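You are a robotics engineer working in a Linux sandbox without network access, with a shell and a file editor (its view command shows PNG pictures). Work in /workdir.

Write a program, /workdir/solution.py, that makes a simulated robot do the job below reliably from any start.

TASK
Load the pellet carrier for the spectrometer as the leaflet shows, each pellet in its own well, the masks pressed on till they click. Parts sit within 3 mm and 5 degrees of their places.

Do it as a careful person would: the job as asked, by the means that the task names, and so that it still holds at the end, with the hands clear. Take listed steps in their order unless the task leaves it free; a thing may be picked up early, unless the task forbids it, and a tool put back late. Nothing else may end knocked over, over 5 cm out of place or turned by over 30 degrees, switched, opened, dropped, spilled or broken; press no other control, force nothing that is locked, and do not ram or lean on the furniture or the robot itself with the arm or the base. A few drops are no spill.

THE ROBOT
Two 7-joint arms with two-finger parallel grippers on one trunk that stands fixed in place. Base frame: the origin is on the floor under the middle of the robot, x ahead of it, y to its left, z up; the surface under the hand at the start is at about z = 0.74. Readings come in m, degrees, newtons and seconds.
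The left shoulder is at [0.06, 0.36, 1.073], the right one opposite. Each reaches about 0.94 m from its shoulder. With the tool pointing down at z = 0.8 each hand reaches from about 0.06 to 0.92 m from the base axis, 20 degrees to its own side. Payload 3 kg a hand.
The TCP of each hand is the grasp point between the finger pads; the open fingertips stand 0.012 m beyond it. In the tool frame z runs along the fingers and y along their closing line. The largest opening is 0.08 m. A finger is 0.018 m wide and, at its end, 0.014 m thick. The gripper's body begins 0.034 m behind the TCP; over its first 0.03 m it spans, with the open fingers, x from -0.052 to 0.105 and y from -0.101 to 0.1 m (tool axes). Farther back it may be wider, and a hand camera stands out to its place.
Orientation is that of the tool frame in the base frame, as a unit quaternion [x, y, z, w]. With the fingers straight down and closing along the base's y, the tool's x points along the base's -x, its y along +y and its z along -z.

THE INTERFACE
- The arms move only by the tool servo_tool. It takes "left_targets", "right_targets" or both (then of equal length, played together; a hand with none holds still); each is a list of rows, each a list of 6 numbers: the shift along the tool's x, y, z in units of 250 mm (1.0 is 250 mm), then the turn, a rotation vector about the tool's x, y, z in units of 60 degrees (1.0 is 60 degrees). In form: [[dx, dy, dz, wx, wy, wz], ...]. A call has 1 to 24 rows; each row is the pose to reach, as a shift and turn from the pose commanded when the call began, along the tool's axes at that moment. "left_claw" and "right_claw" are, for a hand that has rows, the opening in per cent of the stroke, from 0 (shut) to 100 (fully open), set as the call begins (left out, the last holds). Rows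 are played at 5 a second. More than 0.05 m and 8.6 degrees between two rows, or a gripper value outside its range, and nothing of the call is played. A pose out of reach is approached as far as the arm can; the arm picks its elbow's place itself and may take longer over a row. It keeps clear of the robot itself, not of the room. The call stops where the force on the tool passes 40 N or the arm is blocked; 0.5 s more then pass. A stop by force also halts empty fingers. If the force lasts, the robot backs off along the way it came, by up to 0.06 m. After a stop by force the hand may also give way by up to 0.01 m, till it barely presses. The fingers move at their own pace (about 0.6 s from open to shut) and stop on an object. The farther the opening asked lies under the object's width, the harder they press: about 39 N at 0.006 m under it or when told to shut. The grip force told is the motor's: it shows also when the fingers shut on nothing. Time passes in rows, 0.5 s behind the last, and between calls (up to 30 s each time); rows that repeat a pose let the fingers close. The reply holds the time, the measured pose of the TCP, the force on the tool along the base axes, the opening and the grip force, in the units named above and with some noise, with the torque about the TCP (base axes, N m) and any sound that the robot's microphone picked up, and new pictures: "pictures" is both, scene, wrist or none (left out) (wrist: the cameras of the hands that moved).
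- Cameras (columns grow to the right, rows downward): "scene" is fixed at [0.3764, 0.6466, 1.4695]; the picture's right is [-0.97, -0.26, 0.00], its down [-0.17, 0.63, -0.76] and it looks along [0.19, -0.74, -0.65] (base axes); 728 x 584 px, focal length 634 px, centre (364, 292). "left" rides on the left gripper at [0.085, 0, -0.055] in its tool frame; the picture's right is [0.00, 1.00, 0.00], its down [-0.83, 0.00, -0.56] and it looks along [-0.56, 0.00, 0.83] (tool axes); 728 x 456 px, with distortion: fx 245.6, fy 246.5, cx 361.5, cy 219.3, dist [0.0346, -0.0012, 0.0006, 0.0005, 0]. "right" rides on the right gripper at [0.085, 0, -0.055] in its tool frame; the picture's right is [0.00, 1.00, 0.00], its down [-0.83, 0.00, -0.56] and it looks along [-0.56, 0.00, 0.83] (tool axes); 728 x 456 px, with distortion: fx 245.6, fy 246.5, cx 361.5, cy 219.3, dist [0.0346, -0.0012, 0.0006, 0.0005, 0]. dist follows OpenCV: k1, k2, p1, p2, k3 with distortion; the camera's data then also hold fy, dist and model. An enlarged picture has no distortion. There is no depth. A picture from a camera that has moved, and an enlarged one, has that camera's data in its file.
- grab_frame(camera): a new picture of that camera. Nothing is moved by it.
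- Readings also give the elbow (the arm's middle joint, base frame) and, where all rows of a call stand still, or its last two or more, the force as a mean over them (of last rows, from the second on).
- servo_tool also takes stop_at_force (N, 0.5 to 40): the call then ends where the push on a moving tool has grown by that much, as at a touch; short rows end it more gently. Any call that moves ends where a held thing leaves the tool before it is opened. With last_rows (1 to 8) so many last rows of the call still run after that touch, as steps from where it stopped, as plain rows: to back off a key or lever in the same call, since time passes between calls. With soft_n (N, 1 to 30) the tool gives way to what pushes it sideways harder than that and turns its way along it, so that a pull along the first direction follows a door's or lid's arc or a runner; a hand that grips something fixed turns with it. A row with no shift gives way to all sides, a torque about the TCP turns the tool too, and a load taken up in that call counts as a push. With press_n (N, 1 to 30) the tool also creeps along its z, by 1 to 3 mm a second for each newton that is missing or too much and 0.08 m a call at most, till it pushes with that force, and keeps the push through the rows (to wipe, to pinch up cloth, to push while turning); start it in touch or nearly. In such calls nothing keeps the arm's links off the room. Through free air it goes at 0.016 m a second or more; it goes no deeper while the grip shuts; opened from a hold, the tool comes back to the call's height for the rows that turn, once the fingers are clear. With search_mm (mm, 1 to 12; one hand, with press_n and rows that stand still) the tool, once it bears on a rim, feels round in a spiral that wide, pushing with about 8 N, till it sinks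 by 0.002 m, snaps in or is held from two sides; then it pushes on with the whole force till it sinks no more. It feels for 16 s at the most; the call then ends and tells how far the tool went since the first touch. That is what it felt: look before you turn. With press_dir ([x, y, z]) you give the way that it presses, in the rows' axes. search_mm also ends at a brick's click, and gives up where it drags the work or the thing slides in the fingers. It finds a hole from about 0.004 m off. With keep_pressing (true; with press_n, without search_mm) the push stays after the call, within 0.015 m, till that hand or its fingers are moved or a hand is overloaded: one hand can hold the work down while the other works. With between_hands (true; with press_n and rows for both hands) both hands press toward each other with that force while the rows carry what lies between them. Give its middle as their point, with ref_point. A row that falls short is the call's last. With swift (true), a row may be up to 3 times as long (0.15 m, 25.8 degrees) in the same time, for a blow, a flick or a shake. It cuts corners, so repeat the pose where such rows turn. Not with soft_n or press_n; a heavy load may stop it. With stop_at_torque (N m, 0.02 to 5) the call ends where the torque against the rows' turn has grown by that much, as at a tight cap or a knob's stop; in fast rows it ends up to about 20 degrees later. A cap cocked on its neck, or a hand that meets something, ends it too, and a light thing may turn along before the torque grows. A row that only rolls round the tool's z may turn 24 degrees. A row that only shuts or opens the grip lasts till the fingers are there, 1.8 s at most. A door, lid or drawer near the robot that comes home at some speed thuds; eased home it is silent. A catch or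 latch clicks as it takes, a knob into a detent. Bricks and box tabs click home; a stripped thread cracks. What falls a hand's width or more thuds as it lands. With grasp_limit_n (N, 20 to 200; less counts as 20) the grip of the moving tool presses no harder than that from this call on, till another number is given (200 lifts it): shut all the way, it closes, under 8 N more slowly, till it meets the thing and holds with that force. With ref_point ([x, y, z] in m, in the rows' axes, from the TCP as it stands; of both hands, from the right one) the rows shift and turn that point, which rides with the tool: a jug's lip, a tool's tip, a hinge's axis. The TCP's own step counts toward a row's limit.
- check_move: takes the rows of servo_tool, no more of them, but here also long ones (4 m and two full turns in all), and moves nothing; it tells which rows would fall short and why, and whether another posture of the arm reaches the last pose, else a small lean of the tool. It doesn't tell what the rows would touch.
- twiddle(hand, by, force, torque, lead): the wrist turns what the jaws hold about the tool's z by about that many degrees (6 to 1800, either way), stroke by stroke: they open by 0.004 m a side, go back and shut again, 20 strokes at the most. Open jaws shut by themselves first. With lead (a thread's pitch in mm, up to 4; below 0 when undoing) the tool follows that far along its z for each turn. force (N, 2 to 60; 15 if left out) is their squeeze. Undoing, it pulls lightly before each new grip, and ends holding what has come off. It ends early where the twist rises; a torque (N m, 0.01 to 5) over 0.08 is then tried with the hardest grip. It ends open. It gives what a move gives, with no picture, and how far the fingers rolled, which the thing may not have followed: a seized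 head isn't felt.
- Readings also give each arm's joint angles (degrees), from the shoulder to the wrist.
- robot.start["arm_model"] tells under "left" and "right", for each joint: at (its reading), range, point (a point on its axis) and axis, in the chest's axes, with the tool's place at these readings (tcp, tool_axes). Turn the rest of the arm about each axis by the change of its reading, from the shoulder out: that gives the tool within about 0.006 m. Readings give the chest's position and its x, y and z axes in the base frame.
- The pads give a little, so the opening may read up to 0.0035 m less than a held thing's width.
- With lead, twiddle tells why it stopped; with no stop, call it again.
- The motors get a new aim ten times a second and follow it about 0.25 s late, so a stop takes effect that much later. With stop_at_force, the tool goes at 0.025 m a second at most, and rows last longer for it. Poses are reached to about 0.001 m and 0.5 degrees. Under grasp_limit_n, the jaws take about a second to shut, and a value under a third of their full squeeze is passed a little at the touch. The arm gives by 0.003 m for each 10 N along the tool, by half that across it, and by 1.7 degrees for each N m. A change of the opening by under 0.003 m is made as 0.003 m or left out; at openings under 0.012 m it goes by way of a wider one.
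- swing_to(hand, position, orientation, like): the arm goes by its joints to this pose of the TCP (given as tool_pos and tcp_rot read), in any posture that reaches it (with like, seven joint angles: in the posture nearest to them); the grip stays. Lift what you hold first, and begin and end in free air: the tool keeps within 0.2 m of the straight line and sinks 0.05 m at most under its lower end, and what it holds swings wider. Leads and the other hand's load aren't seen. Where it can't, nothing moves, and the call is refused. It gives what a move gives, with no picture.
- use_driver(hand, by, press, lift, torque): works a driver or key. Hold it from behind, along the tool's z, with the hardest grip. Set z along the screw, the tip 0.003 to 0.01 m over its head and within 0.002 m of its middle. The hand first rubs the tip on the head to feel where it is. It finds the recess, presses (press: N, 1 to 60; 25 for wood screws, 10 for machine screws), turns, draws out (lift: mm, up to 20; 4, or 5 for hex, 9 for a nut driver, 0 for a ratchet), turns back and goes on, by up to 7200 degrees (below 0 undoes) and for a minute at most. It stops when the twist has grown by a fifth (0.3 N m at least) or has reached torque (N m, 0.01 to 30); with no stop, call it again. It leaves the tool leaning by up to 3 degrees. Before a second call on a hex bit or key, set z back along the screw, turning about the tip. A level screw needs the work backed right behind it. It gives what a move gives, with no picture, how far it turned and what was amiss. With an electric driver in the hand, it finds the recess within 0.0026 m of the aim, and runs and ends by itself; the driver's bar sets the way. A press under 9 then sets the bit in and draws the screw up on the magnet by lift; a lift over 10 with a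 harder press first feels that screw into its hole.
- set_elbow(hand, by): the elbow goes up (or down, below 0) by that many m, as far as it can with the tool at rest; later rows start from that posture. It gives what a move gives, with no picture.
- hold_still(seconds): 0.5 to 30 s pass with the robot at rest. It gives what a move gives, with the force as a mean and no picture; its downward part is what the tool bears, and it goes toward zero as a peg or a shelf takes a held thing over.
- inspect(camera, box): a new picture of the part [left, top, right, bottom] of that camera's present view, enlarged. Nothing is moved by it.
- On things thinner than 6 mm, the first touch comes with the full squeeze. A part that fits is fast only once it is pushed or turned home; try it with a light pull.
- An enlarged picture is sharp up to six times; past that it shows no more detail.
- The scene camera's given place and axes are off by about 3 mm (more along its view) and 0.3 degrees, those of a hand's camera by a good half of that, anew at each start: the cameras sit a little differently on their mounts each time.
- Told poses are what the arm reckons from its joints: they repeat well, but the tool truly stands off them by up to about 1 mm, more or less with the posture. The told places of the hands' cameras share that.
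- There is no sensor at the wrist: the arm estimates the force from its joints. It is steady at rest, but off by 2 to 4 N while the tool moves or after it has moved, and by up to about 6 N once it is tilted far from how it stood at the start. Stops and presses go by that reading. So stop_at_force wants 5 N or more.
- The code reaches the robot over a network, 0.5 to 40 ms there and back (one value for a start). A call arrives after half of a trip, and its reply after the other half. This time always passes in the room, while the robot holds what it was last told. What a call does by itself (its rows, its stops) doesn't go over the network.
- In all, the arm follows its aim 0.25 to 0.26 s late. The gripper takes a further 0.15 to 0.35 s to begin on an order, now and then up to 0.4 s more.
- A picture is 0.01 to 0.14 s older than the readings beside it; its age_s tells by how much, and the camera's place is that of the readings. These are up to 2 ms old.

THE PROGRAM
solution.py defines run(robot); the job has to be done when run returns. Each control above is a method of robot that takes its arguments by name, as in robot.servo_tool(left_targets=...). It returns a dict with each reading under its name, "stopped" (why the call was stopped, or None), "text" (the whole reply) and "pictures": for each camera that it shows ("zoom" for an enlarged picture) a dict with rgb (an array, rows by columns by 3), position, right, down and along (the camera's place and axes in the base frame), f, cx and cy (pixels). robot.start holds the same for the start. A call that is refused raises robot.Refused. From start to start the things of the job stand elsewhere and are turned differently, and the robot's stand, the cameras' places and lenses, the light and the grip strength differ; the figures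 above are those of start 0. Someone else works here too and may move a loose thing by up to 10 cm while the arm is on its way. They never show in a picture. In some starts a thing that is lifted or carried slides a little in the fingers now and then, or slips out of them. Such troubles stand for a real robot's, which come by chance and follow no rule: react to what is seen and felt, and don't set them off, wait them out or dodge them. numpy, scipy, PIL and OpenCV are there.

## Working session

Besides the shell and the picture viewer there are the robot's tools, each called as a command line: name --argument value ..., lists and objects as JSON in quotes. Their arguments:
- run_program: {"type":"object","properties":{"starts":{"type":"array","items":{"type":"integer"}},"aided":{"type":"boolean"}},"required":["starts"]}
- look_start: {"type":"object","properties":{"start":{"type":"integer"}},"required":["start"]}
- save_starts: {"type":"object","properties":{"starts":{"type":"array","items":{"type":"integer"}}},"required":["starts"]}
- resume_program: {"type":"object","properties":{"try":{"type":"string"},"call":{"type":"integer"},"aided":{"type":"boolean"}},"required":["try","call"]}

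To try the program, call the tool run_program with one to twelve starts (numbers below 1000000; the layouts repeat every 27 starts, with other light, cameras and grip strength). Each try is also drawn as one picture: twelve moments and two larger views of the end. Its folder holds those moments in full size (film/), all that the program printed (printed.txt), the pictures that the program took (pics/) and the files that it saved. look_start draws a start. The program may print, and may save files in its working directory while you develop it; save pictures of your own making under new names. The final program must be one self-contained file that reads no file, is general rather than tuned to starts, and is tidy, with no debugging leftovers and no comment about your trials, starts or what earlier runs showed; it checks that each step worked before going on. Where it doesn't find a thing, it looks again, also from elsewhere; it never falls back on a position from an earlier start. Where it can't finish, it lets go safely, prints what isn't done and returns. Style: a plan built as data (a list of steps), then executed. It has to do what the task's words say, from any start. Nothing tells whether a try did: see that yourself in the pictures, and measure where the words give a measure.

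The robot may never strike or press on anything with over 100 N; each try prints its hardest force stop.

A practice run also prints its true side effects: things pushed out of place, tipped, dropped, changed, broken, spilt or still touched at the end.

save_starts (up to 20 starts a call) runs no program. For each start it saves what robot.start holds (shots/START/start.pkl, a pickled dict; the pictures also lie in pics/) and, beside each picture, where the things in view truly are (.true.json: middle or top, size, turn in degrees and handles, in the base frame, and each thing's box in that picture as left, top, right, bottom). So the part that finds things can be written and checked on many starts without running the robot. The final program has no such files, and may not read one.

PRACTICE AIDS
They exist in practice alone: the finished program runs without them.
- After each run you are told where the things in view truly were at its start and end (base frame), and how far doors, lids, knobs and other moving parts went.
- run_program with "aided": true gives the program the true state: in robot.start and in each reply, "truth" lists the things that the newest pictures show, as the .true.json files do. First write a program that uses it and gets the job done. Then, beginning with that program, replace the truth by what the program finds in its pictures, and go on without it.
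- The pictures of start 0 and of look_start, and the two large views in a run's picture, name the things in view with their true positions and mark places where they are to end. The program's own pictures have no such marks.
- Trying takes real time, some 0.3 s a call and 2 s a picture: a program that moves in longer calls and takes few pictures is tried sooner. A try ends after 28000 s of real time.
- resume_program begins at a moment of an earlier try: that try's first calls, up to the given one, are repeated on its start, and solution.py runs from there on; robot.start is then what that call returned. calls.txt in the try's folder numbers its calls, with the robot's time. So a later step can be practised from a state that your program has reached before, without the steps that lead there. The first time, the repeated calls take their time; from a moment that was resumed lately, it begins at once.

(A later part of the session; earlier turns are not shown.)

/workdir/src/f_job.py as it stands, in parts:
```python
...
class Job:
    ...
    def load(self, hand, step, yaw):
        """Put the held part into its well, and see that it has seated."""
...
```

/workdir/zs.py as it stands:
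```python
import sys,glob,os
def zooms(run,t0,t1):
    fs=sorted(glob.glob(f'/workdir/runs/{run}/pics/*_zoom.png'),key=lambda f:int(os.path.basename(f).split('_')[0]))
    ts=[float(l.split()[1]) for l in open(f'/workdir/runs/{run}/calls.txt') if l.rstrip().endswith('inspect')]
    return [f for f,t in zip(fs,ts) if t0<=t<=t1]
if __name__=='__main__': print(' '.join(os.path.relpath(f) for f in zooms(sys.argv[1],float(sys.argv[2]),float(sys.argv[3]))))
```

View /workdir/runs/025_start23/film.png

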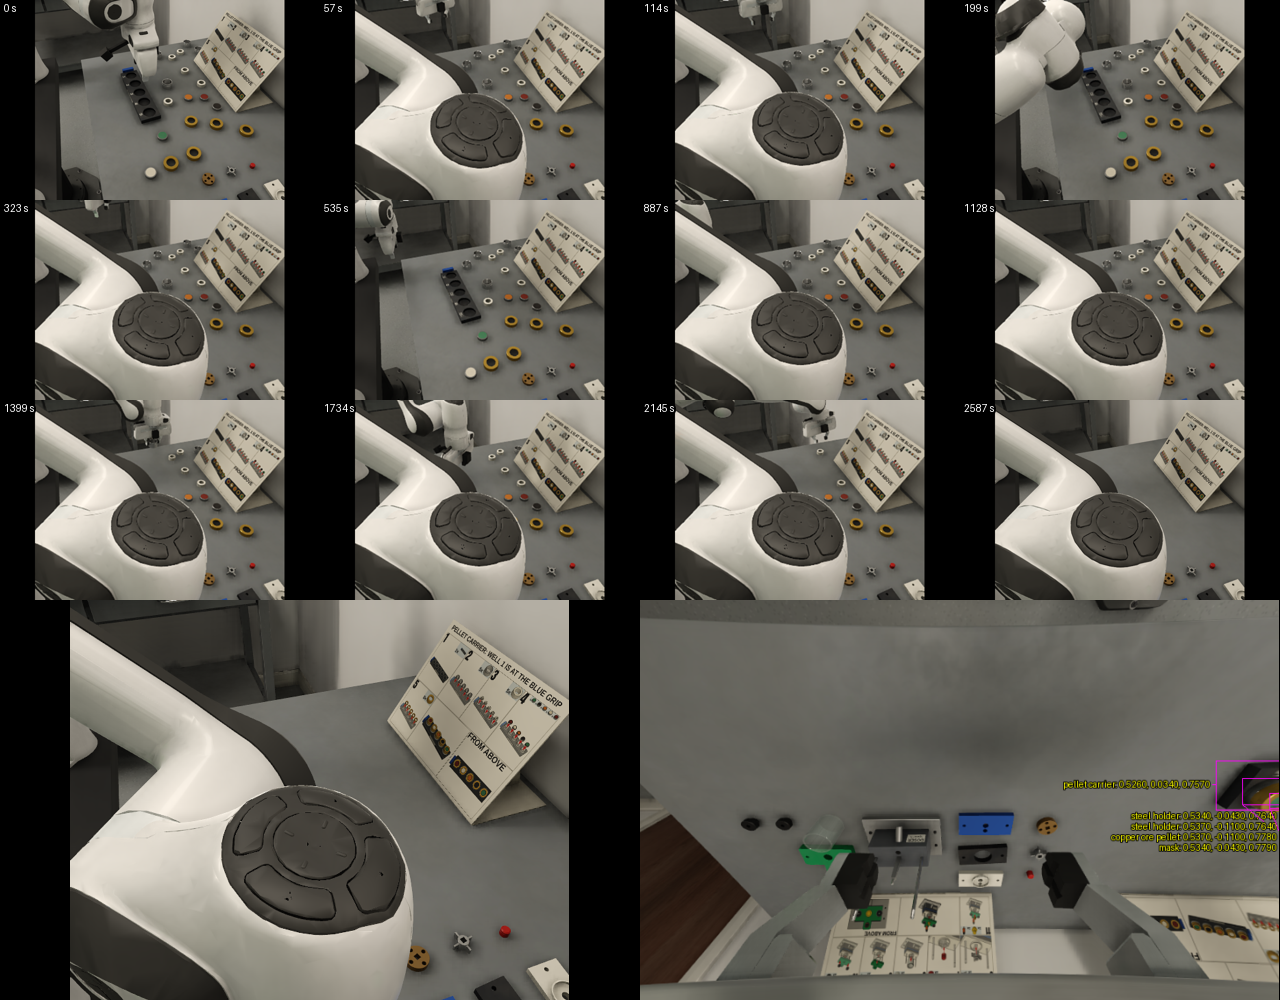

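```bash
cd /workdir && awk '{printf "%s:%s:%s ", $1,$2,substr($4,1,5)} END{print ""}' runs/025_start23/calls.txt | cut -c1-30 >/dev/null; python - <<'E'
import json,glob,os,numpy as np
from zs import zooms
run='025_start23'
Z=zooms(run,0,1e9)
ts=[float(l.split()[1]) for l in open(f'runs/{run}/calls.txt') if l.rstrip().endswith('inspect')]
print(len(Z),len(ts))
out=[]
for f,t in zip(Z,ts):
    d=json.load(open(f[:-4]+'.json'))
    out.append('%d:%s(%.2f,%.2f,%.2f)'%(t,os.path.basename(f).split('_')[0],*d['position']))
print(' '.join(out))
E
```

```text
410 410
5:005(0.34,0.33,1.08) 8:007(0.33,0.05,1.08) 10:009(0.60,0.05,1.08) 12:012(0.59,0.33,1.08) 18:017(0.33,-0.45,1.09) 20:019(0.34,-0.20,1.08) 22:021(0.59,-0.20,1.08) 25:024(0.59,-0.45,1.08) 41:030(0.50,0.13,0.88) 44:032(0.48,0.19,0.88) 48:035(0.55,0.21,0.88) 51:037(0.57,0.14,0.88) 67:044(0.50,-0.07,0.88) 70:047(0.50,-0.14,0.89) 74:049(0.56,-0.15,0.88) 77:052(0.57,-0.08,0.88) 93:059(0.47,-0.03,0.95) 97:062(0.47,0.09,0.94) 100:064(0.59,0.09,0.94) 104:067(0.59,-0.03,0.94) 124:074(0.48,-0.04,0.95) 127:077(0.47,-0.16,0.95) 130:079(0.59,-0.17,0.94) 134:081(0.60,-0.05,0.94) 153:088(0.48,0.09,0.95) 157:090(0.45,0.21,0.94) 160:092(0.57,0.24,0.94) 163:095(0.59,0.12,0.94) 188:103(0.24,0.23,0.94) 192:105(0.30,0.12,0.94) 196:107(0.40,0.18,0.94) 199:110(0.34,0.29,0.94) 219:116(0.43,0.24,0.95) 222:118(0.37,0.35,0.94) 225:121(0.47,0.41,0.94) 229:123(0.53,0.30,0.94) 249:130(0.27,0.34,0.94) 253:133(0.34,0.24,0.94) 256:135(0.44,0.30,0.94) 259:137(0.38,0.41,0.94) 280:143(0.59,0.35,0.94) 283:145(0.51,0.44,0.94) 286:148(0.60,0.52,0.94) 289:150(0.68,0.44,0.94) 303:154(0.75,0.35,0.94) 306:156(0.67,0.44,0.94) 310:158(0.76,0.52,0.94) 313:160(0.84,0.43,0.94) 325:164(0.30,0.39,1.08) 327:166(0.29,0.11,1.09) 330:168(0.55,0.11,1.08) 332:170(0.56,0.39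,1.08) 339:174(0.29,-0.39,1.08) 341:177(0.29,-0.14,1.08) 343:179(0.56,-0.14,1.08) 345:181(0.55,-0.39,1.08) 369:186(0.47,-0.03,0.94) 372:188(0.47,0.09,0.94) 376:190(0.59,0.09,0.94) 379:192(0.59,-0.03,0.94) 392:196(0.48,0.09,0.94) 395:198(0.45,0.21,0.94) 399:200(0.57,0.23,0.94) 402:202(0.60,0.12,0.94) 423:208(0.48,-0.04,0.95) 426:210(0.47,-0.16,0.94) 429:212(0.59,-0.18,0.94) 433:214(0.60,-0.06,0.94) 453:220(0.20,0.06,0.95) 456:222(0.23,0.18,0.94) 459:224(0.35,0.15,0.94) 462:226(0.32,0.03,0.94) 484:232(0.21,-0.05,0.94) 487:234(0.24,-0.17,0.95) 491:236(0.36,-0.14,0.94) 494:238(0.33,-0.02,0.94) 509:242(0.22,0.23,0.95) 513:244(0.29,0.12,0.94) 516:246(0.39,0.19,0.94) 519:248(0.33,0.29,0.94) 535:252(0.20,0.28,0.95) 538:254(0.27,0.18,0.94) 541:256(0.37,0.25,0.95) 544:258(0.30,0.35,0.94) 573:266(0.33,0.33,1.08) 575:268(0.34,0.05,1.08) 577:270(0.60,0.05,1.08) 580:272(0.60,0.33,1.08) 586:276(0.33,-0.45,1.09) 588:278(0.33,-0.20,1.09) 590:280(0.59,-0.20,1.08) 592:282(0.59,-0.45,1.09) 611:287(0.47,-0.03,0.95) 614:289(0.47,0.09,0.94) 617:291(0.59,0.09,0.94) 620:293(0.59,-0.03,0.94) 642:299(0.48,-0.04,0.95) 645:301(0.47,-0.16,0.94) 648:303(0.59,-0.17,0.94) 651:305(0.60,-0.06,0.94) 671:311(0.48,0.09,0.94) 675:313(0.45,0.21,0.94) 678:315(0.57,0.24,0.94) 681:317(0.60,0.12,0.94) 697:321(0.59,0.35,0.94) 700:323(0.51,0.44,0.94) 703:325(0.60,0.52,0.94) 706:327(0.68,0.43,0.94) 722:331(0.75,0.35,0.94) 725:333(0.67,0.44,0.94) 728:335(0.76,0.52,0.94) 732:337(0.84,0.43,0.94) 745:340(0.30,0.39,1.08) 747:342(0.29,0.11,1.08) 749:344(0.56,0.11,1.08) 752:346(0.55,0.39,1.08) 759:351(0.29,-0.39,1.08) 762:353(0.29,-0.14,1.08) 764:355(0.56,-0.14,1.08) 766:357(0.55,-0.39,1.08) 795:361(0.47,-0.03,0.94) 798:364(0.47,0.09,0.94) 801:366(0.59,0.09,0.94) 804:368(0.59,-0.03,0.94) 819:371(0.48,0.09,0.94) 822:373(0.45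,0.21,0.94) 825:375(0.57,0.23,0.94) 829:377(0.59,0.12,0.94) 850:383(0.48,-0.04,0.95) 853:385(0.47,-0.16,0.94) 856:387(0.59,-0.18,0.94) 859:389(0.60,-0.06,0.94) 880:394(0.20,0.06,0.95) 884:396(0.23,0.18,0.94) 887:399(0.35,0.15,0.94) 890:401(0.32,0.03,0.94) 913:407(0.21,0.17,0.95) 916:409(0.27,0.06,0.95) 919:411(0.37,0.12,0.94) 923:413(0.31,0.23,0.94) 939:417(0.21,-0.05,0.94) 943:419(0.24,-0.17,0.94) 946:421(0.36,-0.14,0.94) 949:423(0.33,-0.02,0.94) 963:426(0.22,0.22,0.95) 966:428(0.28,0.12,0.94) 969:430(0.38,0.19,0.94) 972:432(0.32,0.29,0.94) 987:436(0.20,0.29,0.94) 991:438(0.27,0.19,0.94) 994:440(0.37,0.26,0.94) 997:442(0.30,0.36,0.94) 1019:447(0.37,0.27,1.08) 1021:449(0.37,-0.01,1.08) 1023:451(0.63,-0.01,1.08) 1026:453(0.63,0.27,1.08) 1031:457(0.36,-0.51,1.08) 1033:459(0.36,-0.26,1.09) 1036:461(0.62,-0.26,1.09) 1038:463(0.62,-0.51,1.08) 1076:468(0.47,-0.03,0.94) 1079:470(0.47,0.09,0.94) 1082:472(0.59,0.09,0.94) 1085:474(0.59,-0.03,0.94) 1100:477(0.48,0.09,0.94) 1103:479(0.45,0.21,0.94) 1106:481(0.57,0.23,0.94) 1109:483(0.60,0.12,0.94) 1132:489(0.48,-0.04,0.95) 1136:491(0.47,-0.16,0.95) 1139:493(0.59,-0.18,0.94) 1142:495(0.60,-0.06,0.94) 1162:500(0.20,0.06,0.94) 1165:502(0.24,0.18,0.94) 1168:504(0.35,0.15,0.94) 1171:506(0.32,0.03,0.94) 1194:513(0.21,0.17,0.94) 1197:515(0.27,0.06,0.95) 1200:517(0.37,0.12,0.94) 1203:519(0.31,0.23,0.94) 1218:522(0.21,-0.05,0.94) 1221:524(0.24,-0.16,0.94) 1224:526(0.36,-0.13,0.94) 1228:528(0.33,-0.02,0.94) 1241:531(0.22,0.23,0.95) 1244:533(0.28,0.12,0.94) 1247:535(0.38,0.19,0.94) 1250:537(0.32,0.29,0.95) 1264:541(0.20,0.29,0.94) 1267:543(0.27,0.19,0.94) 1270:545(0.37,0.26,0.94) 1274:547(0.30,0.36,0.94) 1296:552(0.71,0.39,0.88) 1299:554(0.71,0.39,0.82) 1305:559(0.52,0.21,0.88) 1309:561(0.52,0.25,0.86) 1313:563(0.52,0.25,0.83) 1317:568(0.52,0.21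,0.88) 1320:570(0.64,0.32,0.88) 1323:572(0.64,0.31,0.82) 1329:578(0.53,0.15,0.88) 1332:580(0.53,0.18,0.86) 1337:582(0.52,0.18,0.83) 1341:587(0.53,0.14,0.88) 1344:589(0.72,0.12,0.88) 1347:591(0.72,0.12,0.82) 1353:596(0.53,0.08,0.88) 1356:598(0.53,0.11,0.86) 1360:600(0.53,0.11,0.83) 1365:605(0.53,0.08,0.88) 1369:607(0.81,0.37,0.85) 1373:609(0.81,0.37,0.77) 1391:620(0.69,0.41,0.88) 1395:622(0.69,0.41,0.82) 1402:628(0.53,0.01,0.88) 1405:630(0.53,0.04,0.86) 1409:632(0.53,0.04,0.83) 1414:637(0.53,0.01,0.88) 1418:639(0.34,0.33,1.08) 1420:641(0.34,0.05,1.08) 1422:643(0.60,0.05,1.08) 1424:645(0.60,0.33,1.08) 1429:649(0.33,-0.45,1.08) 1431:651(0.33,-0.20,1.09) 1434:653(0.60,-0.20,1.08) 1436:655(0.60,-0.45,1.09) 1452:659(0.47,-0.03,0.95) 1455:661(0.47,0.09,0.94) 1459:663(0.59,0.09,0.94) 1462:665(0.59,-0.03,0.94) 1485:671(0.48,-0.04,0.95) 1489:673(0.47,-0.16,0.94) 1493:675(0.59,-0.18,0.94) 1496:677(0.60,-0.06,0.94) 1515:682(0.48,0.09,0.94) 1518:684(0.46,0.21,0.94) 1521:686(0.57,0.23,0.94) 1525:688(0.60,0.12,0.94) 1538:691(0.29,0.07,0.94) 1542:693(0.30,0.19,0.94) 1545:695(0.42,0.18,0.94) 1548:697(0.41,0.06,0.94) 1571:704(0.24,0.22,0.94) 1575:706(0.30,0.12,0.94) 1578:708(0.40,0.18,0.94) 1581:710(0.34,0.28,0.94) 1602:715(0.43,0.24,0.95) 1606:717(0.37,0.35,0.94) 1609:719(0.47,0.40,0.94) 1612:721(0.53,0.30,0.94) 1626:724(0.35,0.24,0.94) 1629:726(0.30,0.35,0.94) 1632:728(0.40,0.41,0.94) 1636:730(0.46,0.30,0.94) 1657:737(0.25,0.34,0.95) 1660:739(0.32,0.24,0.94) 1663:741(0.42,0.31,0.94) 1667:743(0.35,0.41,0.94) 1687:748(0.30,0.39,1.08) 1689:750(0.30,0.11,1.08) 1691:752(0.56,0.11,1.08) 1693:754(0.56,0.39,1.08) 1699:758(0.29,-0.39,1.08) 1701:760(0.29,-0.14,1.08) 1703:762(0.55,-0.14,1.09) 1705:764(0.56,-0.39,1.09) 1731:768(0.47,-0.04,0.95) 1734:771(0.48,0.09,0.94) 1737:773(0.60,0.09,0.94) 1740:775(0.60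,-0.03,0.94) 1764:780(0.48,-0.04,0.95) 1768:782(0.47,-0.16,0.95) 1771:784(0.59,-0.18,0.94) 1774:786(0.60,-0.06,0.94) 1796:791(0.49,0.09,0.94) 1799:793(0.46,0.21,0.94) 1802:795(0.58,0.24,0.94) 1805:797(0.60,0.12,0.94) 1821:800(0.20,0.06,0.94) 1824:802(0.23,0.18,0.94) 1827:805(0.35,0.15,0.94) 1830:807(0.32,0.04,0.94) 1855:813(0.22,0.22,0.94) 1859:815(0.28,0.12,0.94) 1862:817(0.39,0.18,0.95) 1865:819(0.33,0.29,0.94) 1880:822(0.18,-0.05,0.95) 1883:824(0.22,-0.16,0.94) 1886:826(0.33,-0.12,0.94) 1890:828(0.29,-0.01,0.94) 1912:833(0.41,0.24,0.94) 1915:835(0.36,0.34,0.94) 1918:837(0.46,0.40,0.94) 1922:839(0.52,0.30,0.94) 1933:843(0.17,-0.16,0.94) 1937:845(0.24,-0.06,0.94) 1940:847(0.34,-0.13,0.94) 1943:849(0.27,-0.23,0.94) 1958:852(0.37,0.27,1.08) 1960:854(0.37,-0.01,1.08) 1962:856(0.63,-0.01,1.08) 1964:858(0.63,0.27,1.08) 1972:862(0.36,-0.51,1.09) 1974:864(0.36,-0.26,1.08) 1977:866(0.63,-0.26,1.08) 1979:868(0.62,-0.51,1.08) 2017:873(0.97,0.27,0.93) 2022:875(0.97,0.27,0.86) 2041:887(0.70,0.37,0.88) 2045:889(0.70,0.37,0.82) 2053:894(0.53,-0.06,0.88) 2056:896(0.54,-0.02,0.86) 2061:898(0.54,-0.02,0.83) 2065:903(0.54,-0.06,0.88) 2070:905(0.79,0.35,0.88) 2074:907(0.79,0.35,0.82) 2080:912(0.53,0.21,0.88) 2083:914(0.52,0.25,0.87) 2087:916(0.52,0.25,0.85) 2092:921(0.53,0.21,0.88) 2096:923(0.83,0.21,0.88) 2099:925(0.83,0.20,0.82) 2105:930(0.53,0.15,0.88) 2108:932(0.53,0.18,0.87) 2112:934(0.53,0.18,0.84) 2116:939(0.53,0.14,0.88) 2120:941(0.69,-0.00,0.88) 2123:943(0.69,-0.00,0.82) 2129:948(0.53,0.08,0.88) 2133:950(0.53,0.11,0.87) 2136:952(0.53,0.11,0.85) 2140:957(0.53,0.08,0.88) 2145:960(0.82,0.40,0.86) 2149:962(0.82,0.40,0.79) 2164:973(0.71,0.39,0.88) 2168:975(0.71,0.39,0.82) 2175:980(0.53,0.01,0.88) 2178:982(0.53,0.04,0.87) 2181:984(0.53,0.04,0.85) 2185:989(0.53,0.01,0.88) 2190:991(0.88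,0.01,0.92) 2193:993(0.88,0.00,0.85) 2210:1004(0.74,0.08,0.88) 2213:1006(0.74,0.08,0.82) 2219:1011(0.54,-0.06,0.88) 2222:1013(0.53,-0.02,0.87) 2226:1015(0.53,-0.02,0.85) 2230:1020(0.54,-0.06,0.88) 2244:1024(0.82,-0.17,0.88) 2248:1026(0.82,-0.17,0.81) 2255:1031(0.53,0.11,0.89) 2258:1034(0.53,0.08,0.87) 2262:1036(0.53,0.08,0.85) 2266:1041(0.53,0.11,0.89) 2270:1043(0.43,-0.45,0.88) 2274:1045(0.44,-0.45,0.81) 2281:1050(0.53,0.05,0.88) 2285:1052(0.53,0.01,0.87) 2288:1054(0.53,0.01,0.85) 2293:1059(0.53,0.04,0.88) 2296:1061(0.76,-0.15,0.89) 2300:1063(0.76,-0.15,0.81) 2305:1068(0.53,-0.02,0.88) 2309:1070(0.53,-0.06,0.87) 2312:1072(0.54,-0.06,0.85) 2316:1077(0.53,-0.02,0.89) 2320:1079(0.89,-0.21,0.88) 2324:1081(0.89,-0.22,0.81) 2329:1086(0.54,-0.09,0.89) 2333:1088(0.54,-0.13,0.87) 2336:1090(0.54,-0.13,0.85) 2340:1095(0.54,-0.09,0.88) 2352:1100(0.61,-0.18,0.88) 2356:1102(0.61,-0.18,0.81) 2362:1107(0.54,-0.06,0.88) 2365:1109(0.53,-0.02,0.87) 2368:1111(0.53,-0.02,0.85) 2372:1116(0.54,-0.06,0.88) 2382:1121(0.70,-0.29,0.89) 2387:1123(0.70,-0.29,0.81) 2394:1128(0.53,0.11,0.88) 2397:1130(0.53,0.08,0.87) 2401:1132(0.53,0.08,0.84) 2412:1141(0.53,0.11,0.88) 2416:1143(0.79,-0.33,0.88) 2420:1145(0.79,-0.33,0.81) 2428:1150(0.53,0.04,0.88) 2430:1152(0.53,0.01,0.87) 2435:1154(0.53,0.01,0.84) 2446:1163(0.53,0.04,0.88) 2450:1165(0.64,-0.43,0.89) 2454:1167(0.64,-0.43,0.81) 2461:1172(0.53,-0.02,0.88) 2464:1174(0.53,-0.06,0.87) 2468:1176(0.54,-0.06,0.84) 2479:1185(0.53,-0.02,0.88) 2483:1187(0.53,-0.44,0.89) 2487:1189(0.53,-0.44,0.81) 2493:1194(0.54,-0.09,0.88) 2496:1196(0.54,-0.13,0.87) 2500:1198(0.54,-0.12,0.84) 2511:1208(0.54,-0.09,0.88) 2515:1210(0.82,-0.40,0.86) 2519:1212(0.82,-0.40,0.79) 2535:1223(0.71,-0.36,0.88) 2539:1225(0.71,-0.36,0.81) 2545:1230(0.54,-0.16,0.88) 2548:1232(0.54,-0.19,0.87)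 2570:1236(0.54,-0.19,0.84) 2581:1245(0.54,-0.16,0.88)
```

```bash
cd /workdir && cat src/f_job.py
```

```text
# ------------------------------------------------------------------- the job

@dataclass
class Step:
    """Put a part of this kind into this well."""
    shape: Shape
    kind: str
    well: int

    def __str__(self):
        name = f"{self.kind} pellet" if self.shape is PELLET else self.kind
        return f"{name} in well {self.well}"


PLAN = [
    *(Step(HOLDER, "holder", well) for well in WELLS),
    *(Step(SPACER, "spacer", well) for well in WELLS),
    *(Step(PELLET, colour, well) for colour, well in zip(PELLET_ORDER, WELLS)),
    *(Step(MASK, "mask", well) for well in WELLS),
]

SURVEY_STOPS = {"left": [(0.42, 0.33), (0.42, 0.05), (0.68, 0.05), (0.68, 0.33)],
                "right": [(0.42, -0.45), (0.42, -0.2), (0.68, -0.2), (0.68, -0.45)]}
SURVEY_SHIFTS = [(0, 0), (-0.04, 0.06), (0.03, -0.06)]
SEARCH_N, PRESS_N = 10, (20, 25, 30)
ATTEMPTS = 12


class Job:
    """Carries out a plan.

    `doubts` are the places where a part was lost or did not sit as it should, `clicked` the wells
    whose masks were heard to click, and `shaken` says that the table has to be looked over anew.
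    """

    def __init__(self, robot, plan):
        self.hands = [Hand(robot, "left"), Hand(robot, "right")]
        self.mishaps = (Setback, robot.Refused)
        self.bench = Bench()
        self.pending, self.abandoned = list(plan), []
        self.doubts = []
        self.clicked = set()
        self.shaken = True

    # Moving about

    def go(self, hand, goal, opening=None):
        if not hand.follow(*self.bench.route(hand, goal), opening=opening):
            raise Setback(f"the {hand.side} hand did not get to its goal ({hand.stopped or 'it fell short'})")

    def travel(self, hand, goal, opening=None):
        """Bring a hand to a pose above the things, with the other hand out of its way."""
        for other in self.hands:
            if other is not hand:
                self.park(other)
        self.go(hand, goal, opening)

    def rise(self, hand):
        """Straight up to the travelling height."""
        for _ in range(3):
            if hand.pose.position[2] < TABLE_Z + TRAVEL - 5 * MM:
                hand.follow(hand.pose.at(TRAVEL), stride=0.02)

    def park(self, hand):
        """Take a hand up and aside, and from there by its joints to its rest."""
        if not hand.resting:
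            self.rise(hand)
            aside = Pose(at_height([0.54, hand.sign * 0.46], SURVEY_HEIGHT), 0.0)
            hand.follow(*self.bench.route(hand, aside), opening=None if hand.held else STROKE)
            if hand.pose.position[2] < TABLE_Z + TRAVEL + 0.08:
                raise Setback(f"the {hand.side} hand did not get clear of the table")
            hand.swing_to_rest()

    # Looking

    def sight(self, hand, guess, shift, turn=(0, 0), others=()):
        """Where a thing is that should be within `shift` mm and `turn` degrees of a guess; or None."""
        found = fit([hand.look_at_part(guess)], guess, shift, turn, others)
        return found if found.seen else None

    def sight_held(self, hand):
        """Measure anew how the held part sits in the fingers; it is returned in the base frame."""
        found = hand.grips(hand.held.shape) and self.sight(hand, hand.to_base(hand.held), (7, 1, 12), (2, 16))
        if not found:
            raise Setback(f"the {hand.held.shape.name} is not in the fingers as it was taken")
        hand.held = hand.to_tool(found)
        return found

    def calibrate(self, hand):
        """Find how the camera sits on the hand, by looking at one empty well from four sides."""
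        foot = min(self.bench.carrier.wells.values(), key=lambda foot: apart(foot, hand.shoulder))
        well, views, sighted = Placed(WELL, foot), [], []
        for turn in (80, -10, -100, -190):
            self.travel(hand, viewpoint(foot, hand.outward(foot) + hand.sign * turn), STROKE)
            views.append(hand.look_at(well.top, 0.045))
            sighted.append(fit(views[-1:], well, (13, 13, 8)))
            if not sighted[-1].seen:
                raise Setback("the well to calibrate on is not where it was")
        if hand.calibrate(views, sighted) > 5:
            raise Setback("the views of the well do not agree")
        hand.calibrated = True

    def survey(self, shift):
        """Pictures of the whole table."""
        views = []
        for hand in self.hands:
            own = []
            for stop in SURVEY_STOPS[hand.side]:
                self.travel(hand, Pose(at_height(np.add(stop, shift), SURVEY_HEIGHT), 0.0), STROKE)
                own.append(hand.look_around())
            hand.grey = table_grey(own)
            for view in own:
                view.grey = hand.grey
            views += own
        return views

    def missing(self):
        """The kinds of part that are still needed but not known to stand on the table."""
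        return Counter(step.kind for step in self.pending) - Counter(part.kind for part in self.bench.loose)

    def take_stock(self):
        """Find everything anew, from other places too if need be; it ends early at a fallen part."""
        bench, views = self.bench, []
        for shift in SURVEY_SHIFTS:
            views += self.survey(shift)
            carrier = find_carrier(views)
            if carrier is None:
                continue
            before, bench.carrier = bench.loose, carrier
            bench.leaflets = find_leaflets(views, carrier) or bench.leaflets
            bench.loose = find_parts(views, carrier, bench.leaflets)
            for hand in self.hands:
                if not hand.calibrated:
                    self.calibrate(hand)
            for place in self.places_to_search(views):
                if self.search(place, before):
                    return
            if bench.leaflets and not self.missing():
                return
        if bench.carrier is None:
            raise Setback("the carrier is nowhere to be seen")

    def places_to_search(self, views):
        """The places in doubt, then, while a part is missing, others where it may lie."""
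        bench = self.bench
        last = self.doubts[-1] if self.doubts else bench.carrier.middle
        while self.doubts:
            yield self.doubts.pop()
        if self.missing():
            places = [bench.carrier.wells[well] for well in WELLS[::2]]
            places += unexplained(views, bench.carrier, bench.distance)
            for place in sorted(places, key=lambda place: apart(place, last))[:8]:
                if self.missing():
                    yield place

    def search(self, place, before):
        """Look closely at a place, and note the parts there. True if one has fallen and can be taken."""
        bench, place = self.bench, at_height(place, 0.025)
        hand, poses = max(((hand, bench.lookouts(hand, place)) for hand in self.hands),
                          key=lambda option: len(option[1]) - apart(option[0].shoulder, place))
        views = []
        for pose in poses:
            self.travel(hand, pose, STROKE)
            views.append(hand.look_at(place, SEARCH_RADIUS))
        if len(views) < 2:
            return False
        near = [part for part in bench.loose if apart(part.foot, place) < SEARCH_RADIUS - 0.015]
        checked = [confirm(views, part, 6, SURE_SUPPORT) for part in near]
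        bench.loose = [part for part in bench.loose + checked if part and part not in near]
        for well, foot in list(bench.carrier.wells.items()):
            if apart(foot, place) < SEARCH_RADIUS:
                bench.locate(views, well)
        while part := self.find_missing(views, place):
            if is_seated(part, Placed(part.shape, at_height(part.foot, 0))):
                bench.loose.append(replace(part, axes=np.eye(3)))
            elif not self.count_in(part):
                covered = [old for old in before if old.kind != STRAY and apart(old.foot, part.foot) < 0.06
                           and all(apart(old.foot, new.foot) > 0.02 for new in bench.loose)]
                bench.loose += [replace(old, kind=OBSTACLE) for old in covered if not sunk_into(old, [part])]
                part.kind = STRAY
                bench.loose.append(part)
                if bench.best_grasp(part, self.hands):
                    self.doubts.append(place)
                    return True
                part.kind = OBSTACLE
        return False

    def find_missing(self, views, place):
        """The missing part that these views show best, or None."""
        bench, missing = self.bench, self.missing()
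        known = [part for part in bench.loose + [part for well in WELLS for part in bench.stack(well)]
                 if apart(part.foot, place) < SEARCH_RADIUS + 0.07]
        shapes = dict.fromkeys(step.shape for step in self.pending if missing[step.kind])
        found = [replace(part, kind=tumbled_kind(views, part)) for shape in shapes
                 for part in find_tumbled(views, shape, place, known) if part.support > SURE_SUPPORT]
        found = [part for part in found
                 if missing[part.kind] and all(sheet.distance(part.middle) > 0 for sheet in bench.leaflets)]
        return max(found, key=lambda part: evidence(views, part, known), default=None)

    def count_in(self, part):
        """If a part that was found lies in a place meant for it, finish its step there."""
        for step in self.pending:
            seat = self.bench.seat(step.shape, step.well)
            if step.kind == part.kind and self.is_due(step) and is_seated(part, seat):
                if step.shape is MASK and step.well not in self.clicked:
                    self.press_lying(part, step.well)
                self.finish(step)
                return True
        return False

    # Handling

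    def choose(self, kind, loaders):
        """A part of this kind and the grasp for it; parts that a loader can take upright come first."""
        bench, options = self.bench, []
        for part in bench.loose:
            for hands in (loaders, self.hands) if part.kind == kind else ():
                grasp = bench.best_grasp(part, hands)
                if grasp:
                    direct = grasp.hand in loaders and grasp.tilt == 0
                    ahead = (part.foot - bench.carrier.middle) @ bench.carrier.along
                    cost = grasp.risk + 12 * (not direct) + 10 * ahead + grasp.hand.resting
                    options.append((cost, part, grasp))
        if not options:
            raise Setback(f"no {kind} part is in sight and in reach")
        return min(options, key=lambda option: option[0])[1:]

    def look_again(self, hand, part, shift):
        """Check that a part on the table stands within `shift` mm of its place, and measure it anew."""
        if part.kind != STRAY:
            found = confirm([hand.look_at_part(part)], part, shift + 2, LEAST_SUPPORT)
            if found is None or apart(found.foot, part.foot) > shift * MM:
                raise Setback(f"the {part.shape.name} is not where it was")
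            part.foot = found.foot

    def grip(self, part, grasp):
        """Shut the fingers on a part, where it lies."""
        hand, name = grasp.hand, part.shape.name
        self.bench.failed.append((hand, grasp.pose(part)))
        self.doubts.append(part.middle)
        self.travel(hand, grasp.pose(part).at(TRAVEL), grasp.opening(part))
        self.look_again(hand, part, 9)
        pose = grasp.pose(part)
        if not hand.feel(pose.at(TRAVEL - 0.01), pose) or norm(hand.pose.position - pose.position) > 2.5 * MM:
            raise Setback(f"the fingers did not get down round the {name}")
        self.look_again(hand, part, 3)
        hand.set_fingers(0.0)
        if not hand.grips(part.shape):
            hand.set_fingers(grasp.opening(part))
            raise Setback(f"the fingers did not shut on the {name}'s width")
        self.bench.failed.pop()
        self.doubts.pop()
        hand.take(part)

    def pick(self, part, grasp):
        self.grip(part, grasp)
        self.bench.loose.remove(part)
        self.rise(grasp.hand)

    def release(self, hand):
        part, hand.held = hand.held, None
        hand.set_fingers(2 * (part.shape.radius + 5 * MM))
        self.rise(hand)

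    def set_down(self, hand, loaders):
        """Put the held part on a free spot of the table, within easy reach of a loader."""
        for there, pose in islice(self.bench.free_spots(hand, loaders), 4):
            self.travel(hand, pose.at(TRAVEL))
            hand.feel(pose.moved(12 * MM * UP)) and hand.feel(pose, stride=2.5 * MM)
            if hand.pose.position[2] < pose.position[2] + 13 * MM:
                self.bench.loose.append(there)
                return self.release(hand)
            self.bench.loose.append(replace(there, kind=OBSTACLE))
            self.rise(hand)
        raise Setback("there is no free spot on the table")

    def lower_into(self, hand, step, yaw):
        """Measure the well and the held part, and bring the part down; True if it went in."""
        bench, shape = self.bench, step.shape
        foot = bench.carrier.wells[step.well]
        self.travel(hand, viewpoint(foot, yaw))
        if not bench.locate([hand.look_at(at_height(foot, 0.025), 0.048)], step.well):
            raise Setback(f"well {step.well} is not where it was")
        stack, seat = bench.stack(step.well), bench.seat(shape, step.well).foot
        mouth = max(part.top[2] for part in stack)
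        rim = stack[0 if shape in (HOLDER, MASK) else 1].top[2]
        above = loading_pose(hand.held, np.r_[seat[:2], mouth + 15 * MM], yaw)
        if not hand.feel(above.at(TRAVEL - 0.005), above):
            return False
        self.sight_held(hand)
        pose = loading_pose(hand.held, seat, yaw)
        short = max(0, rim + MM + pose.tip_drop - pose.position[2])
        if abs(pose.tilt) > 8 or seat[2] + short > mouth - 4 * MM:
            raise Setback(f"the {shape.name} has slid too far in the fingers")
        pose = pose.moved(short * UP)
        hand.feel(pose.at(hand.pose.position[2] - TABLE_Z - 3 * MM), pose, stride=2 * MM)
        if abs(hand.to_base(hand.held).foot[2] - stack[0 if shape is HOLDER else 1].top[2]) < 3 * MM:
            hand.push(SEARCH_N, search_mm=2)
        found = self.sight_held(hand)
        return (found.foot[2] < min(mouth - 3 * MM, seat[2] + short + 4 * MM)
                and found.lean < 5 and apart(found.foot, seat) < 2.5 * MM)

    def load(self, hand, step, yaw):
        """Put the held part into its well, and see that it has seated."""
        bench = self.bench
        for _ in range(2):
            if self.lower_into(hand, step, yaw):
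                break
            self.rise(hand)
        else:
            self.doubts.append(bench.carrier.wells[step.well])
            raise Setback(f"the {step.shape.name} did not go into its place")
        seat = bench.seat(step.shape, step.well)
        self.doubts.append(seat.foot)
        if step.shape is MASK:
            self.press(hand, step.well)
        else:
            self.release(hand)
        self.travel(hand, viewpoint(seat.foot, yaw))
        found = self.sight(hand, seat, (3, 3, 8), (10, 10), bench.stack(step.well))
        if found is None or not is_seated(found, seat):
            raise Setback(f"the {step.shape.name} has not seated")
        self.doubts.pop()
        self.finish(step)

    def press(self, hand, well):
        """Press the held mask down, harder each time, till it is heard to click; then let it go."""
        for force in PRESS_N:
            if not hand.clicked:
                hand.push(force)
        self.release(hand)
        if not hand.clicked:
            raise Setback("the mask did not click")
        self.clicked.add(well)

    def press_lying(self, mask, well):
        """Press on a mask that lies on its pellet already."""
        mask = replace(mask, kind=STRAY)
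        grasp = self.bench.best_grasp(mask, self.hands)
        if grasp is None or grasp.tilt:
            raise Setback("the mask can't be reached from above")
        self.grip(mask, grasp)
        self.press(grasp.hand, well)

    # Working through the plan

    def is_due(self, step):
        """Whether all that goes under this step's part is in its well."""
        return len(self.bench.loaded[step.well]) == PARTS.index(step.shape)

    def has_part_for(self, step):
        return any(part.kind in (step.kind, STRAY) for part in self.bench.loose)

    def finish(self, step):
        self.bench.loaded[step.well].append(step.shape)
        self.pending.remove(step)

    def empty_hands(self):
        """Put down what a hand still holds, and note where one has lost its part."""
        for hand in self.hands:
            part, hand.held = hand.held, None
            if part:
                hand.set_fingers(0.0)
                if hand.gap > 2 * part.shape.radius - 8 * MM:
                    hand.held = part
                    self.rise(hand)
                    self.set_down(hand, [hand])
                else:
                    self.doubts.append(hand.pose.position)
            self.rise(hand)

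    def advance(self, step):
        """One move towards a step: clear a fallen part away, bring its part nearer, or load it."""
        yaws = {hand: self.bench.loading_yaw(hand, step.well) for hand in self.hands}
        loaders = [hand for hand in self.hands if yaws[hand] is not None]
        stray = any(part.kind == STRAY for part in self.bench.loose)
        part, grasp = self.choose(STRAY if stray else step.kind, loaders)
        self.pick(part, grasp)
        if stray:
            self.set_down(grasp.hand, self.hands)
            self.doubts.append(self.bench.loose[-1].foot)
            self.shaken = True
        elif grasp.tilt or grasp.hand not in loaders:
            self.set_down(grasp.hand, loaders)
        else:
            self.load(grasp.hand, step, yaws[grasp.hand])

    def accomplish(self, step):
        """Work on a step, taking stock after each setback, till it is done or proves hopeless."""
        for _ in range(ATTEMPTS):
            try:
                if step in self.pending and (self.shaken or not self.has_part_for(step)):
                    self.empty_hands()
                    self.take_stock()
                    self.shaken = False
                if step not in self.pending or not self.has_part_for(step):
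                    return
                self.advance(step)
            except self.mishaps as mishap:
                print(f"{step}: {mishap}")
                self.shaken = True

    def carry_out(self):
        """Do the steps in their order, leaving a well alone once one of its steps has failed."""
        while self.pending:
            step = self.pending[0]
            self.accomplish(step)
            if step in self.pending:
                self.abandoned += [other for other in self.pending if other.well == step.well]
                self.pending = [other for other in self.pending if other.well != step.well]

    def clear_hands(self):
        """Let go of everything and take both hands away."""
        for action in (self.empty_hands, *(partial(self.park, hand) for hand in self.hands)):
            try:
                action()
            except self.mishaps as mishap:
                print(f"while clearing the hands: {mishap}")


def run(robot):
    job = Job(robot, PLAN)
    try:
        job.carry_out()
    finally:
        job.clear_hands()
        undone = job.abandoned + job.pending
        print("Not done: " + ", ".join(map(str, undone)) if undone else "The carrier is loaded.")
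```

```bash
cd /workdir && ls src && cat src/c_*.py
```

```text
a_head.py
b_vision.py
c_find.py
d_hand.py
e_plan.py
f_job.py
# ------------------------------------------------------------------- finding

@dataclass
class Carrier:
    """The foot of each of its wells, as last seen."""
    wells: dict

    @property
    def middle(self):
        return np.mean(list(self.wells.values()), axis=0)

    @property
    def along(self):
        """The level direction from well 1 to well 5."""
        return unit(sum((number - 3) * foot for number, foot in self.wells.items()))

    def distance(self, points):
        """How far these points are from its body and grip."""
        axes = np.array([self.along, np.cross(UP, self.along), UP])
        local = (points - self.middle) @ axes.T
        return np.minimum(*(box_distance(local, low, high) for low, high in CARRIER_BOXES))


@dataclass
class Leaflet:
    """A sheet that leans back from its foot line; its prop stands behind it."""
    middle: np.ndarray
    back: np.ndarray
    half_width: float

    def distance(self, points):
        lean = np.radians(LEAFLET_LEAN)
        offset = points - self.middle
        behind, beside = offset @ self.back, np.abs(offset @ np.cross(UP, self.back))
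        outside = np.stack([offset[..., 2] * np.sin(lean) - behind * np.cos(lean),
                            offset[..., 2] - LEAFLET_SLANT * np.cos(lean),
                            beside - self.half_width], axis=-1)
        return norm(outside.clip(0), axis=-1) + outside.max(axis=-1).clip(None, 0)

    def hides(self, point, eye):
        return bool((self.distance(np.linspace(point, eye, 60)) < 0).any())


def box_distance(points, low, high):
    """The distance of points from a box; below zero inside of it."""
    outside = np.maximum(np.array(low) - points, points - np.array(high))
    return norm(outside.clip(0), axis=-1) + outside.max(axis=-1).clip(None, 0)


def table_grey(views):
    return np.median(np.concatenate([view.rgb[::4, ::4].reshape(-1, 3) for view in views]), axis=0)


def footprint(view):
    """The patch of the table that a wide view shows well enough."""
    ahead = view.axes[2] / -view.axes[2, 2] * (view.origin[2] - TABLE_Z)
    return Grid(view.origin + ahead * 0.8, 0.36)


def gathered(found, within):
    """Sightings of one thing merged into one that has all their support; the best first."""
    groups = []
    for part in sorted(found, key=lambda part: -part.support):
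        group = next((g for g in groups if apart(g[0].foot, part.foot) < within), None)
        if group is None:
            groups.append([part])
        else:
            group.append(part)
    merged = [replace(group[0], foot=np.median([part.foot for part in group], axis=0),
                      support=sum(part.support for part in group)) for group in groups]
    return sorted(merged, key=lambda part: -part.support)


def find_carrier(views):
    """A row of rings on black, one pitch apart, with the blue grip at one end; or None."""
    found = []
    for view, (shape, least) in product(views, ((WELL, 0.42), (HOLDER, 0.33), (MASK, 0.5))):
        for ring in sightings(view, footprint(view), shape, least, SEAT[shape]):
            top = view.colours(Placed(WELL, at_height(ring.foot, 0)), *WELL.face)
            if len(top) > 48 and np.percentile(top.max(axis=1) / view.grey.max(), 25) < 0.7:
                found.append(ring)
    rings = gathered(found, 6 * MM)
    feet = np.array([at_height(ring.foot, 0) for ring in rings])
    best, carrier = 0.0, None
    for (first, last), (low, high) in product(permutations(feet, 2), combinations(WELLS, 2)):
        if high - low < 2 or abs(apart(first, last) - (high - low) * WELL_PITCH) > 7 * MM:
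            continue
        row = first + np.outer(np.array(WELLS) - low, unit(last - first)) * WELL_PITCH
        misses = norm(feet - row[:, None], axis=2)
        seen, nearest = misses.min(axis=1) < 6 * MM, misses.argmin(axis=1)
        if seen.sum() < 3:
            continue
        candidate = Carrier(dict(zip(WELLS, np.where(seen[:, None], feet[nearest], row))))
        grip = Placed(WELL, candidate.middle - GRIP_MIDDLE * candidate.along)
        patches = [(view.colours(grip, 0, 4 * MM, GRIP_HEIGHT), view.grey) for view in views]
        colours = [colour_name(np.median(patch, axis=0), grey) for patch, grey in patches if len(patch)]
        blue = colours.count("blue")
        score = sum(rings[index].support for index in nearest[seen]) + blue
        if blue and score > best:
            best, carrier = score, candidate
    return carrier


def find_leaflets(views, carrier):
    """The leaflets behind the carrier, by the long lines where table turns to paper."""
    grid = Grid(carrier.middle + [0.25, 0, 0], np.array([0.17, 0.75]))
    votes, looks = np.zeros(grid.size), np.zeros(grid.size)
    for view in views:
        image = cv2.blur(view.plan_view(grid, 0.0), (3, 3)) / view.grey
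        before, after = np.roll(image, 5, axis=0), np.roll(image, -5, axis=0)
        seen = (np.roll(image, 9, axis=0).min(axis=2) > 0) & (np.roll(image, -9, axis=0).min(axis=2) > 0)
        paper = (after[..., 0] > 1.25 * before[..., 0]) & (before.min(axis=2) > 0.5)
        votes += cv2.dilate(np.uint8(seen & paper), np.ones((3, 1), np.uint8)) * seen
        looks += seen
    line = np.uint8(votes > 0.6 * np.maximum(looks, 1))
    line = cv2.morphologyEx(line, cv2.MORPH_CLOSE, np.ones((1, 15), np.uint8))
    line = cv2.morphologyEx(line, cv2.MORPH_OPEN, np.ones((1, 45), np.uint8))
    count, labels = cv2.connectedComponents(line)
    leaflets = []
    for label in range(1, count):
        x, y = (grid.low + np.argwhere(labels == label) * MM).T
        if np.ptp(y) > 0.12:
            slope, offset = np.polyfit(y, x, 1)
            middle = (y.min() + y.max()) / 2
            leaflets.append(Leaflet(np.array([slope * middle + offset, middle, TABLE_Z]),
                                    heading(-np.degrees(np.arctan(slope))), np.ptp(y) / 2))
    leaflets.sort(key=lambda leaflet: -leaflet.half_width)
    return [leaflet for leaflet in leaflets if abs(leaflet.middle[0] - leaflets[0].middle[0]) < 0.06]


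def recognise(view, part):
    """The kind of part that the colours of a sighting on the table speak for, or None."""
    shape = part.shape
    face = view.colours(part, *shape.face)
    around = view.colours(part, shape.radius + 5 * MM, shape.radius + 14 * MM, 0.0, [part])
    if len(face) < 90 or len(around) < 30:
        return None
    table = np.median(around, axis=0)
    if not 0.55 < table.mean() / view.grey.mean() < 1.3:
        return None
    colour = colour_name(np.median(face, axis=0), table)
    middle = np.median(view.colours(part, MM, 8 * MM, shape.height)) / np.median(face)
    if shape is MASK:
        return "mask" if colour in ("brass", "orange") and part.support > 0.48 else None
    if shape is SPACER:
        return "spacer" if colour == "white" and middle < 0.7 and part.support > 0.5 else None
    if np.percentile(around.sum(axis=1), 92) > 1.3 * table.sum():
        return None
    if shape is HOLDER:
        return "holder" if colour == "white" else None
    low, high = np.percentile(face.sum(axis=1), [5, 95])
    plain = high - low < 0.25 * table.sum()
    return colour if plain and colour in PELLET_ORDER and part.support > 0.37 else None


def find_parts(views, carrier, leaflets):
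    """The parts that stand upright on the table; the plainest shapes claim their places first."""
    parts = []
    for shape in (MASK, SPACER, PELLET, HOLDER):
        found = []
        for view in views:
            for part in sightings(view, footprint(view), shape, 0.33):
                if (carrier.distance(part.foot) > 12 * MM
                        and not any(leaflet.hides(part.foot, view.origin) for leaflet in leaflets)):
                    part.kind = recognise(view, part)
                    found += [part] if part.kind else []
        for part in gathered(found, 10 * MM):
            if all(apart(part.foot, other.foot) > 37 * MM for other in parts):
                parts.append(part)
    return parts


def unexplained(views, carrier, distance):
    """The places round the carrier where the views have edges, but `distance` knows of nothing."""
    grid = Grid(carrier.middle + [0.05, 0, 0], np.array([0.33, 0.41]))
    edges, looks = np.zeros(grid.size), np.zeros(grid.size)
    for view in views:
        image = view.plan_view(grid, 0.01)
        seen = cv2.erode(image[..., 0].clip(0, 1), np.ones((9, 9), np.uint8))
        edges += norm(edge_field(image, 1.5), axis=2) * seen if seen.any() else 0
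        looks += seen
    density = cv2.GaussianBlur(edges / np.maximum(looks, 1), (0, 0), 12)
    usual = np.median(density[looks > 0])
    peaks = np.argwhere((density == maximum_filter(density, 51)) & (density > 1.25 * usual))
    return [place for place in map(grid.place, peaks) if distance(place[None]) > 15 * MM]


# -------------------------------------------- finding a part that has fallen

SEARCH_RADIUS = 0.09


def discs_at_edges(view, radius, place, blur, random, count=120000):
    """Centres and normals of discs round a place, at random, each touching an edge of the picture."""
    edges = view.edges(blur)
    strength = norm(edges, axis=2)
    cells = np.argwhere(strength >= min(0.55, strength.max()))
    cells = cells[random.integers(len(cells), size=count)]
    angle = np.arctan2(*edges[tuple(cells.T)].T[::-1]) / 2
    rays = unit(np.c_[(cells[:, ::-1] - view.centre) / view.focal, np.ones(count)] @ view.axes)
    across = np.cross(rays, np.c_[-np.sin(angle), np.cos(angle), np.zeros(count)] @ view.axes)
    heights = TABLE_Z + random.uniform(0.0, 0.07, count)
    points = view.origin + rays * ((heights - view.origin[2]) / rays[:, 2])[:, None]
    normals = unit(unit(random.normal(size=(count, 3))) + 0.7 * UP)
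    spokes = unit(np.cross(normals, np.cross(normals, across)))
    centres = points + random.choice([-radius, radius], (count, 1)) * spokes
    facing = np.sum(normals * rays, axis=1) < -0.25
    near = norm((centres - place)[:, :2], axis=1) < SEARCH_RADIUS
    return centres[facing & near][:30000], normals[facing & near][:30000]


def disc_support(views, rings, centres, normals, blur):
    """How well the views that these discs face have edges along their rings."""
    points, tangents = circles(rings, 14)
    turned = frames(normals).transpose(0, 2, 1)
    points, tangents = centres[:, None] + points @ turned, tangents @ turned
    total, weight = 0.0, 0.5
    for view in views:
        facing = np.clip(5 * np.sum(normals * unit(view.origin - centres), axis=1), 0, 1)
        total += facing * view.agreement(points, tangents, blur).mean(axis=1)
        weight += facing
    return total / weight


def best_apart(centres, normals, support, cell, count):
    """The best discs, no two of them from one cell of this size and of like slope."""
    order = np.argsort(-support)
    keys = np.round(np.c_[centres / cell, normals * 0.012 / cell])[order]
    order = order[np.sort(np.unique(keys, axis=0, return_index=True)[1])[:count]]
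    return centres[order], normals[order]


def find_discs(views, rings, place, known):
    """Centres and normals of a part's end near a place, by the edges that no known thing accounts for."""
    blur, random = 1.5 * views[0].coarse_blur(place), np.random.default_rng(0)
    views = [view.without(known, blur) for view in views]
    found = []
    for view in views:
        centres, normals = discs_at_edges(view, rings[0, 0], place, blur, random)
        support = disc_support([view], rings, centres, normals, blur)
        centres, normals = best_apart(centres, normals, support, 4 * MM, 300)
        depths = view.origin + np.linspace(0.88, 1.12, 17)[:, None, None] * (centres - view.origin)
        best = np.argmax([disc_support(views, rings, layer, normals, blur) for layer in depths], axis=0)
        found.append(np.c_[depths[best, np.arange(len(best))], normals])
    centres, normals = np.hsplit(np.concatenate(found), 2)
    for step, cell, count in ((1.5, 3, 500), (1.2, 3, 300), (1.0, 4, 150), (0.7, 6, 60), (0.5, 12, 25)):
        nudges = random.normal(size=(2, 16, *centres.shape)) * step * MM
        nudges[:, 0] = 0
        centres, normals = np.vstack(centres + nudges[0]), np.vstack(unit(normals + nudges[1] / rings.max()))
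        support = disc_support(views, rings, centres, normals, blur)
        centres, normals = best_apart(centres, normals, support, cell * MM, count)
    return zip(centres, normals)


def find_tumbled(views, shape, place, known):
    """Poses that a part may have near a place, by the rings of its top and, if they differ, of its foot."""
    found = []
    for level, up in ((shape.height, 1), (0.0, -1))[:1 if shape.reversible else 2]:
        rings = (shape.edges[np.abs(shape.edges[:, 1] - level) < 1.5 * MM] - [0, level]) * [1, up]
        guesses = [Placed(shape, centre - level * normal, frames(up * normal))
                   for centre, normal in find_discs(views, rings, place, known)]
        guesses = [guess for guess in guesses if not sunk_into(guess, known)][:6]
        found += [fit(views, guess, (1.5, 1.5, 2), (4, 4), known).facing(UP) for guess in guesses]
    return [part for part in found if not sunk_into(part, known)]


def sunk_into(part, others):
    """Whether a part in this pose would lie partly within the table or one of the others."""
    levels = np.linspace(3 * MM, part.shape.height - 3 * MM, 3)
    points = part.placed(circles([(part.shape.radius - 1.5 * MM, z) for z in levels], 16)[0])
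    inside = np.any([points[:, 2] < TABLE_Z, *(other.contains(points) for other in others)], axis=0)
    return inside.mean() > 0.15


def evidence(views, part, known):
    """How much edge of the pictures a part accounts for, beyond what any outline meets by chance."""
    return (part.support - CHANCE_SUPPORT) * sum(len(view.outline(part, known)[0]) for view in views)


def tumbled_kind(views, part):
    """The kind of part that the colours of a fallen part's ends speak for, or None."""
    shape = part.shape
    sole = shape.face[:2] if shape.reversible else shape.radius - np.array([1.6, 0.9]) * MM
    ends = (shape.face, (*sole, 0.0))
    seen = [view.colours(part, *end, [part]) / view.grey for view, end in product(views, ends)]
    seen = [colours for colours in seen if len(colours) > 20]
    if not seen:
        return None
    colour = colour_name(np.median(np.concatenate(seen), axis=0), 1.0)
    if shape is MASK:
        return "mask" if colour in ("brass", "orange") else None
    if shape is not PELLET:
        return shape.name if colour in ("white", "grey", "black") else None
    if min(np.ptp(np.percentile(colours.mean(axis=1), [5, 95])) for colours in seen) > 0.25:
        return None
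    return "white" if colour == "grey" and part.lean > 15 else colour
```

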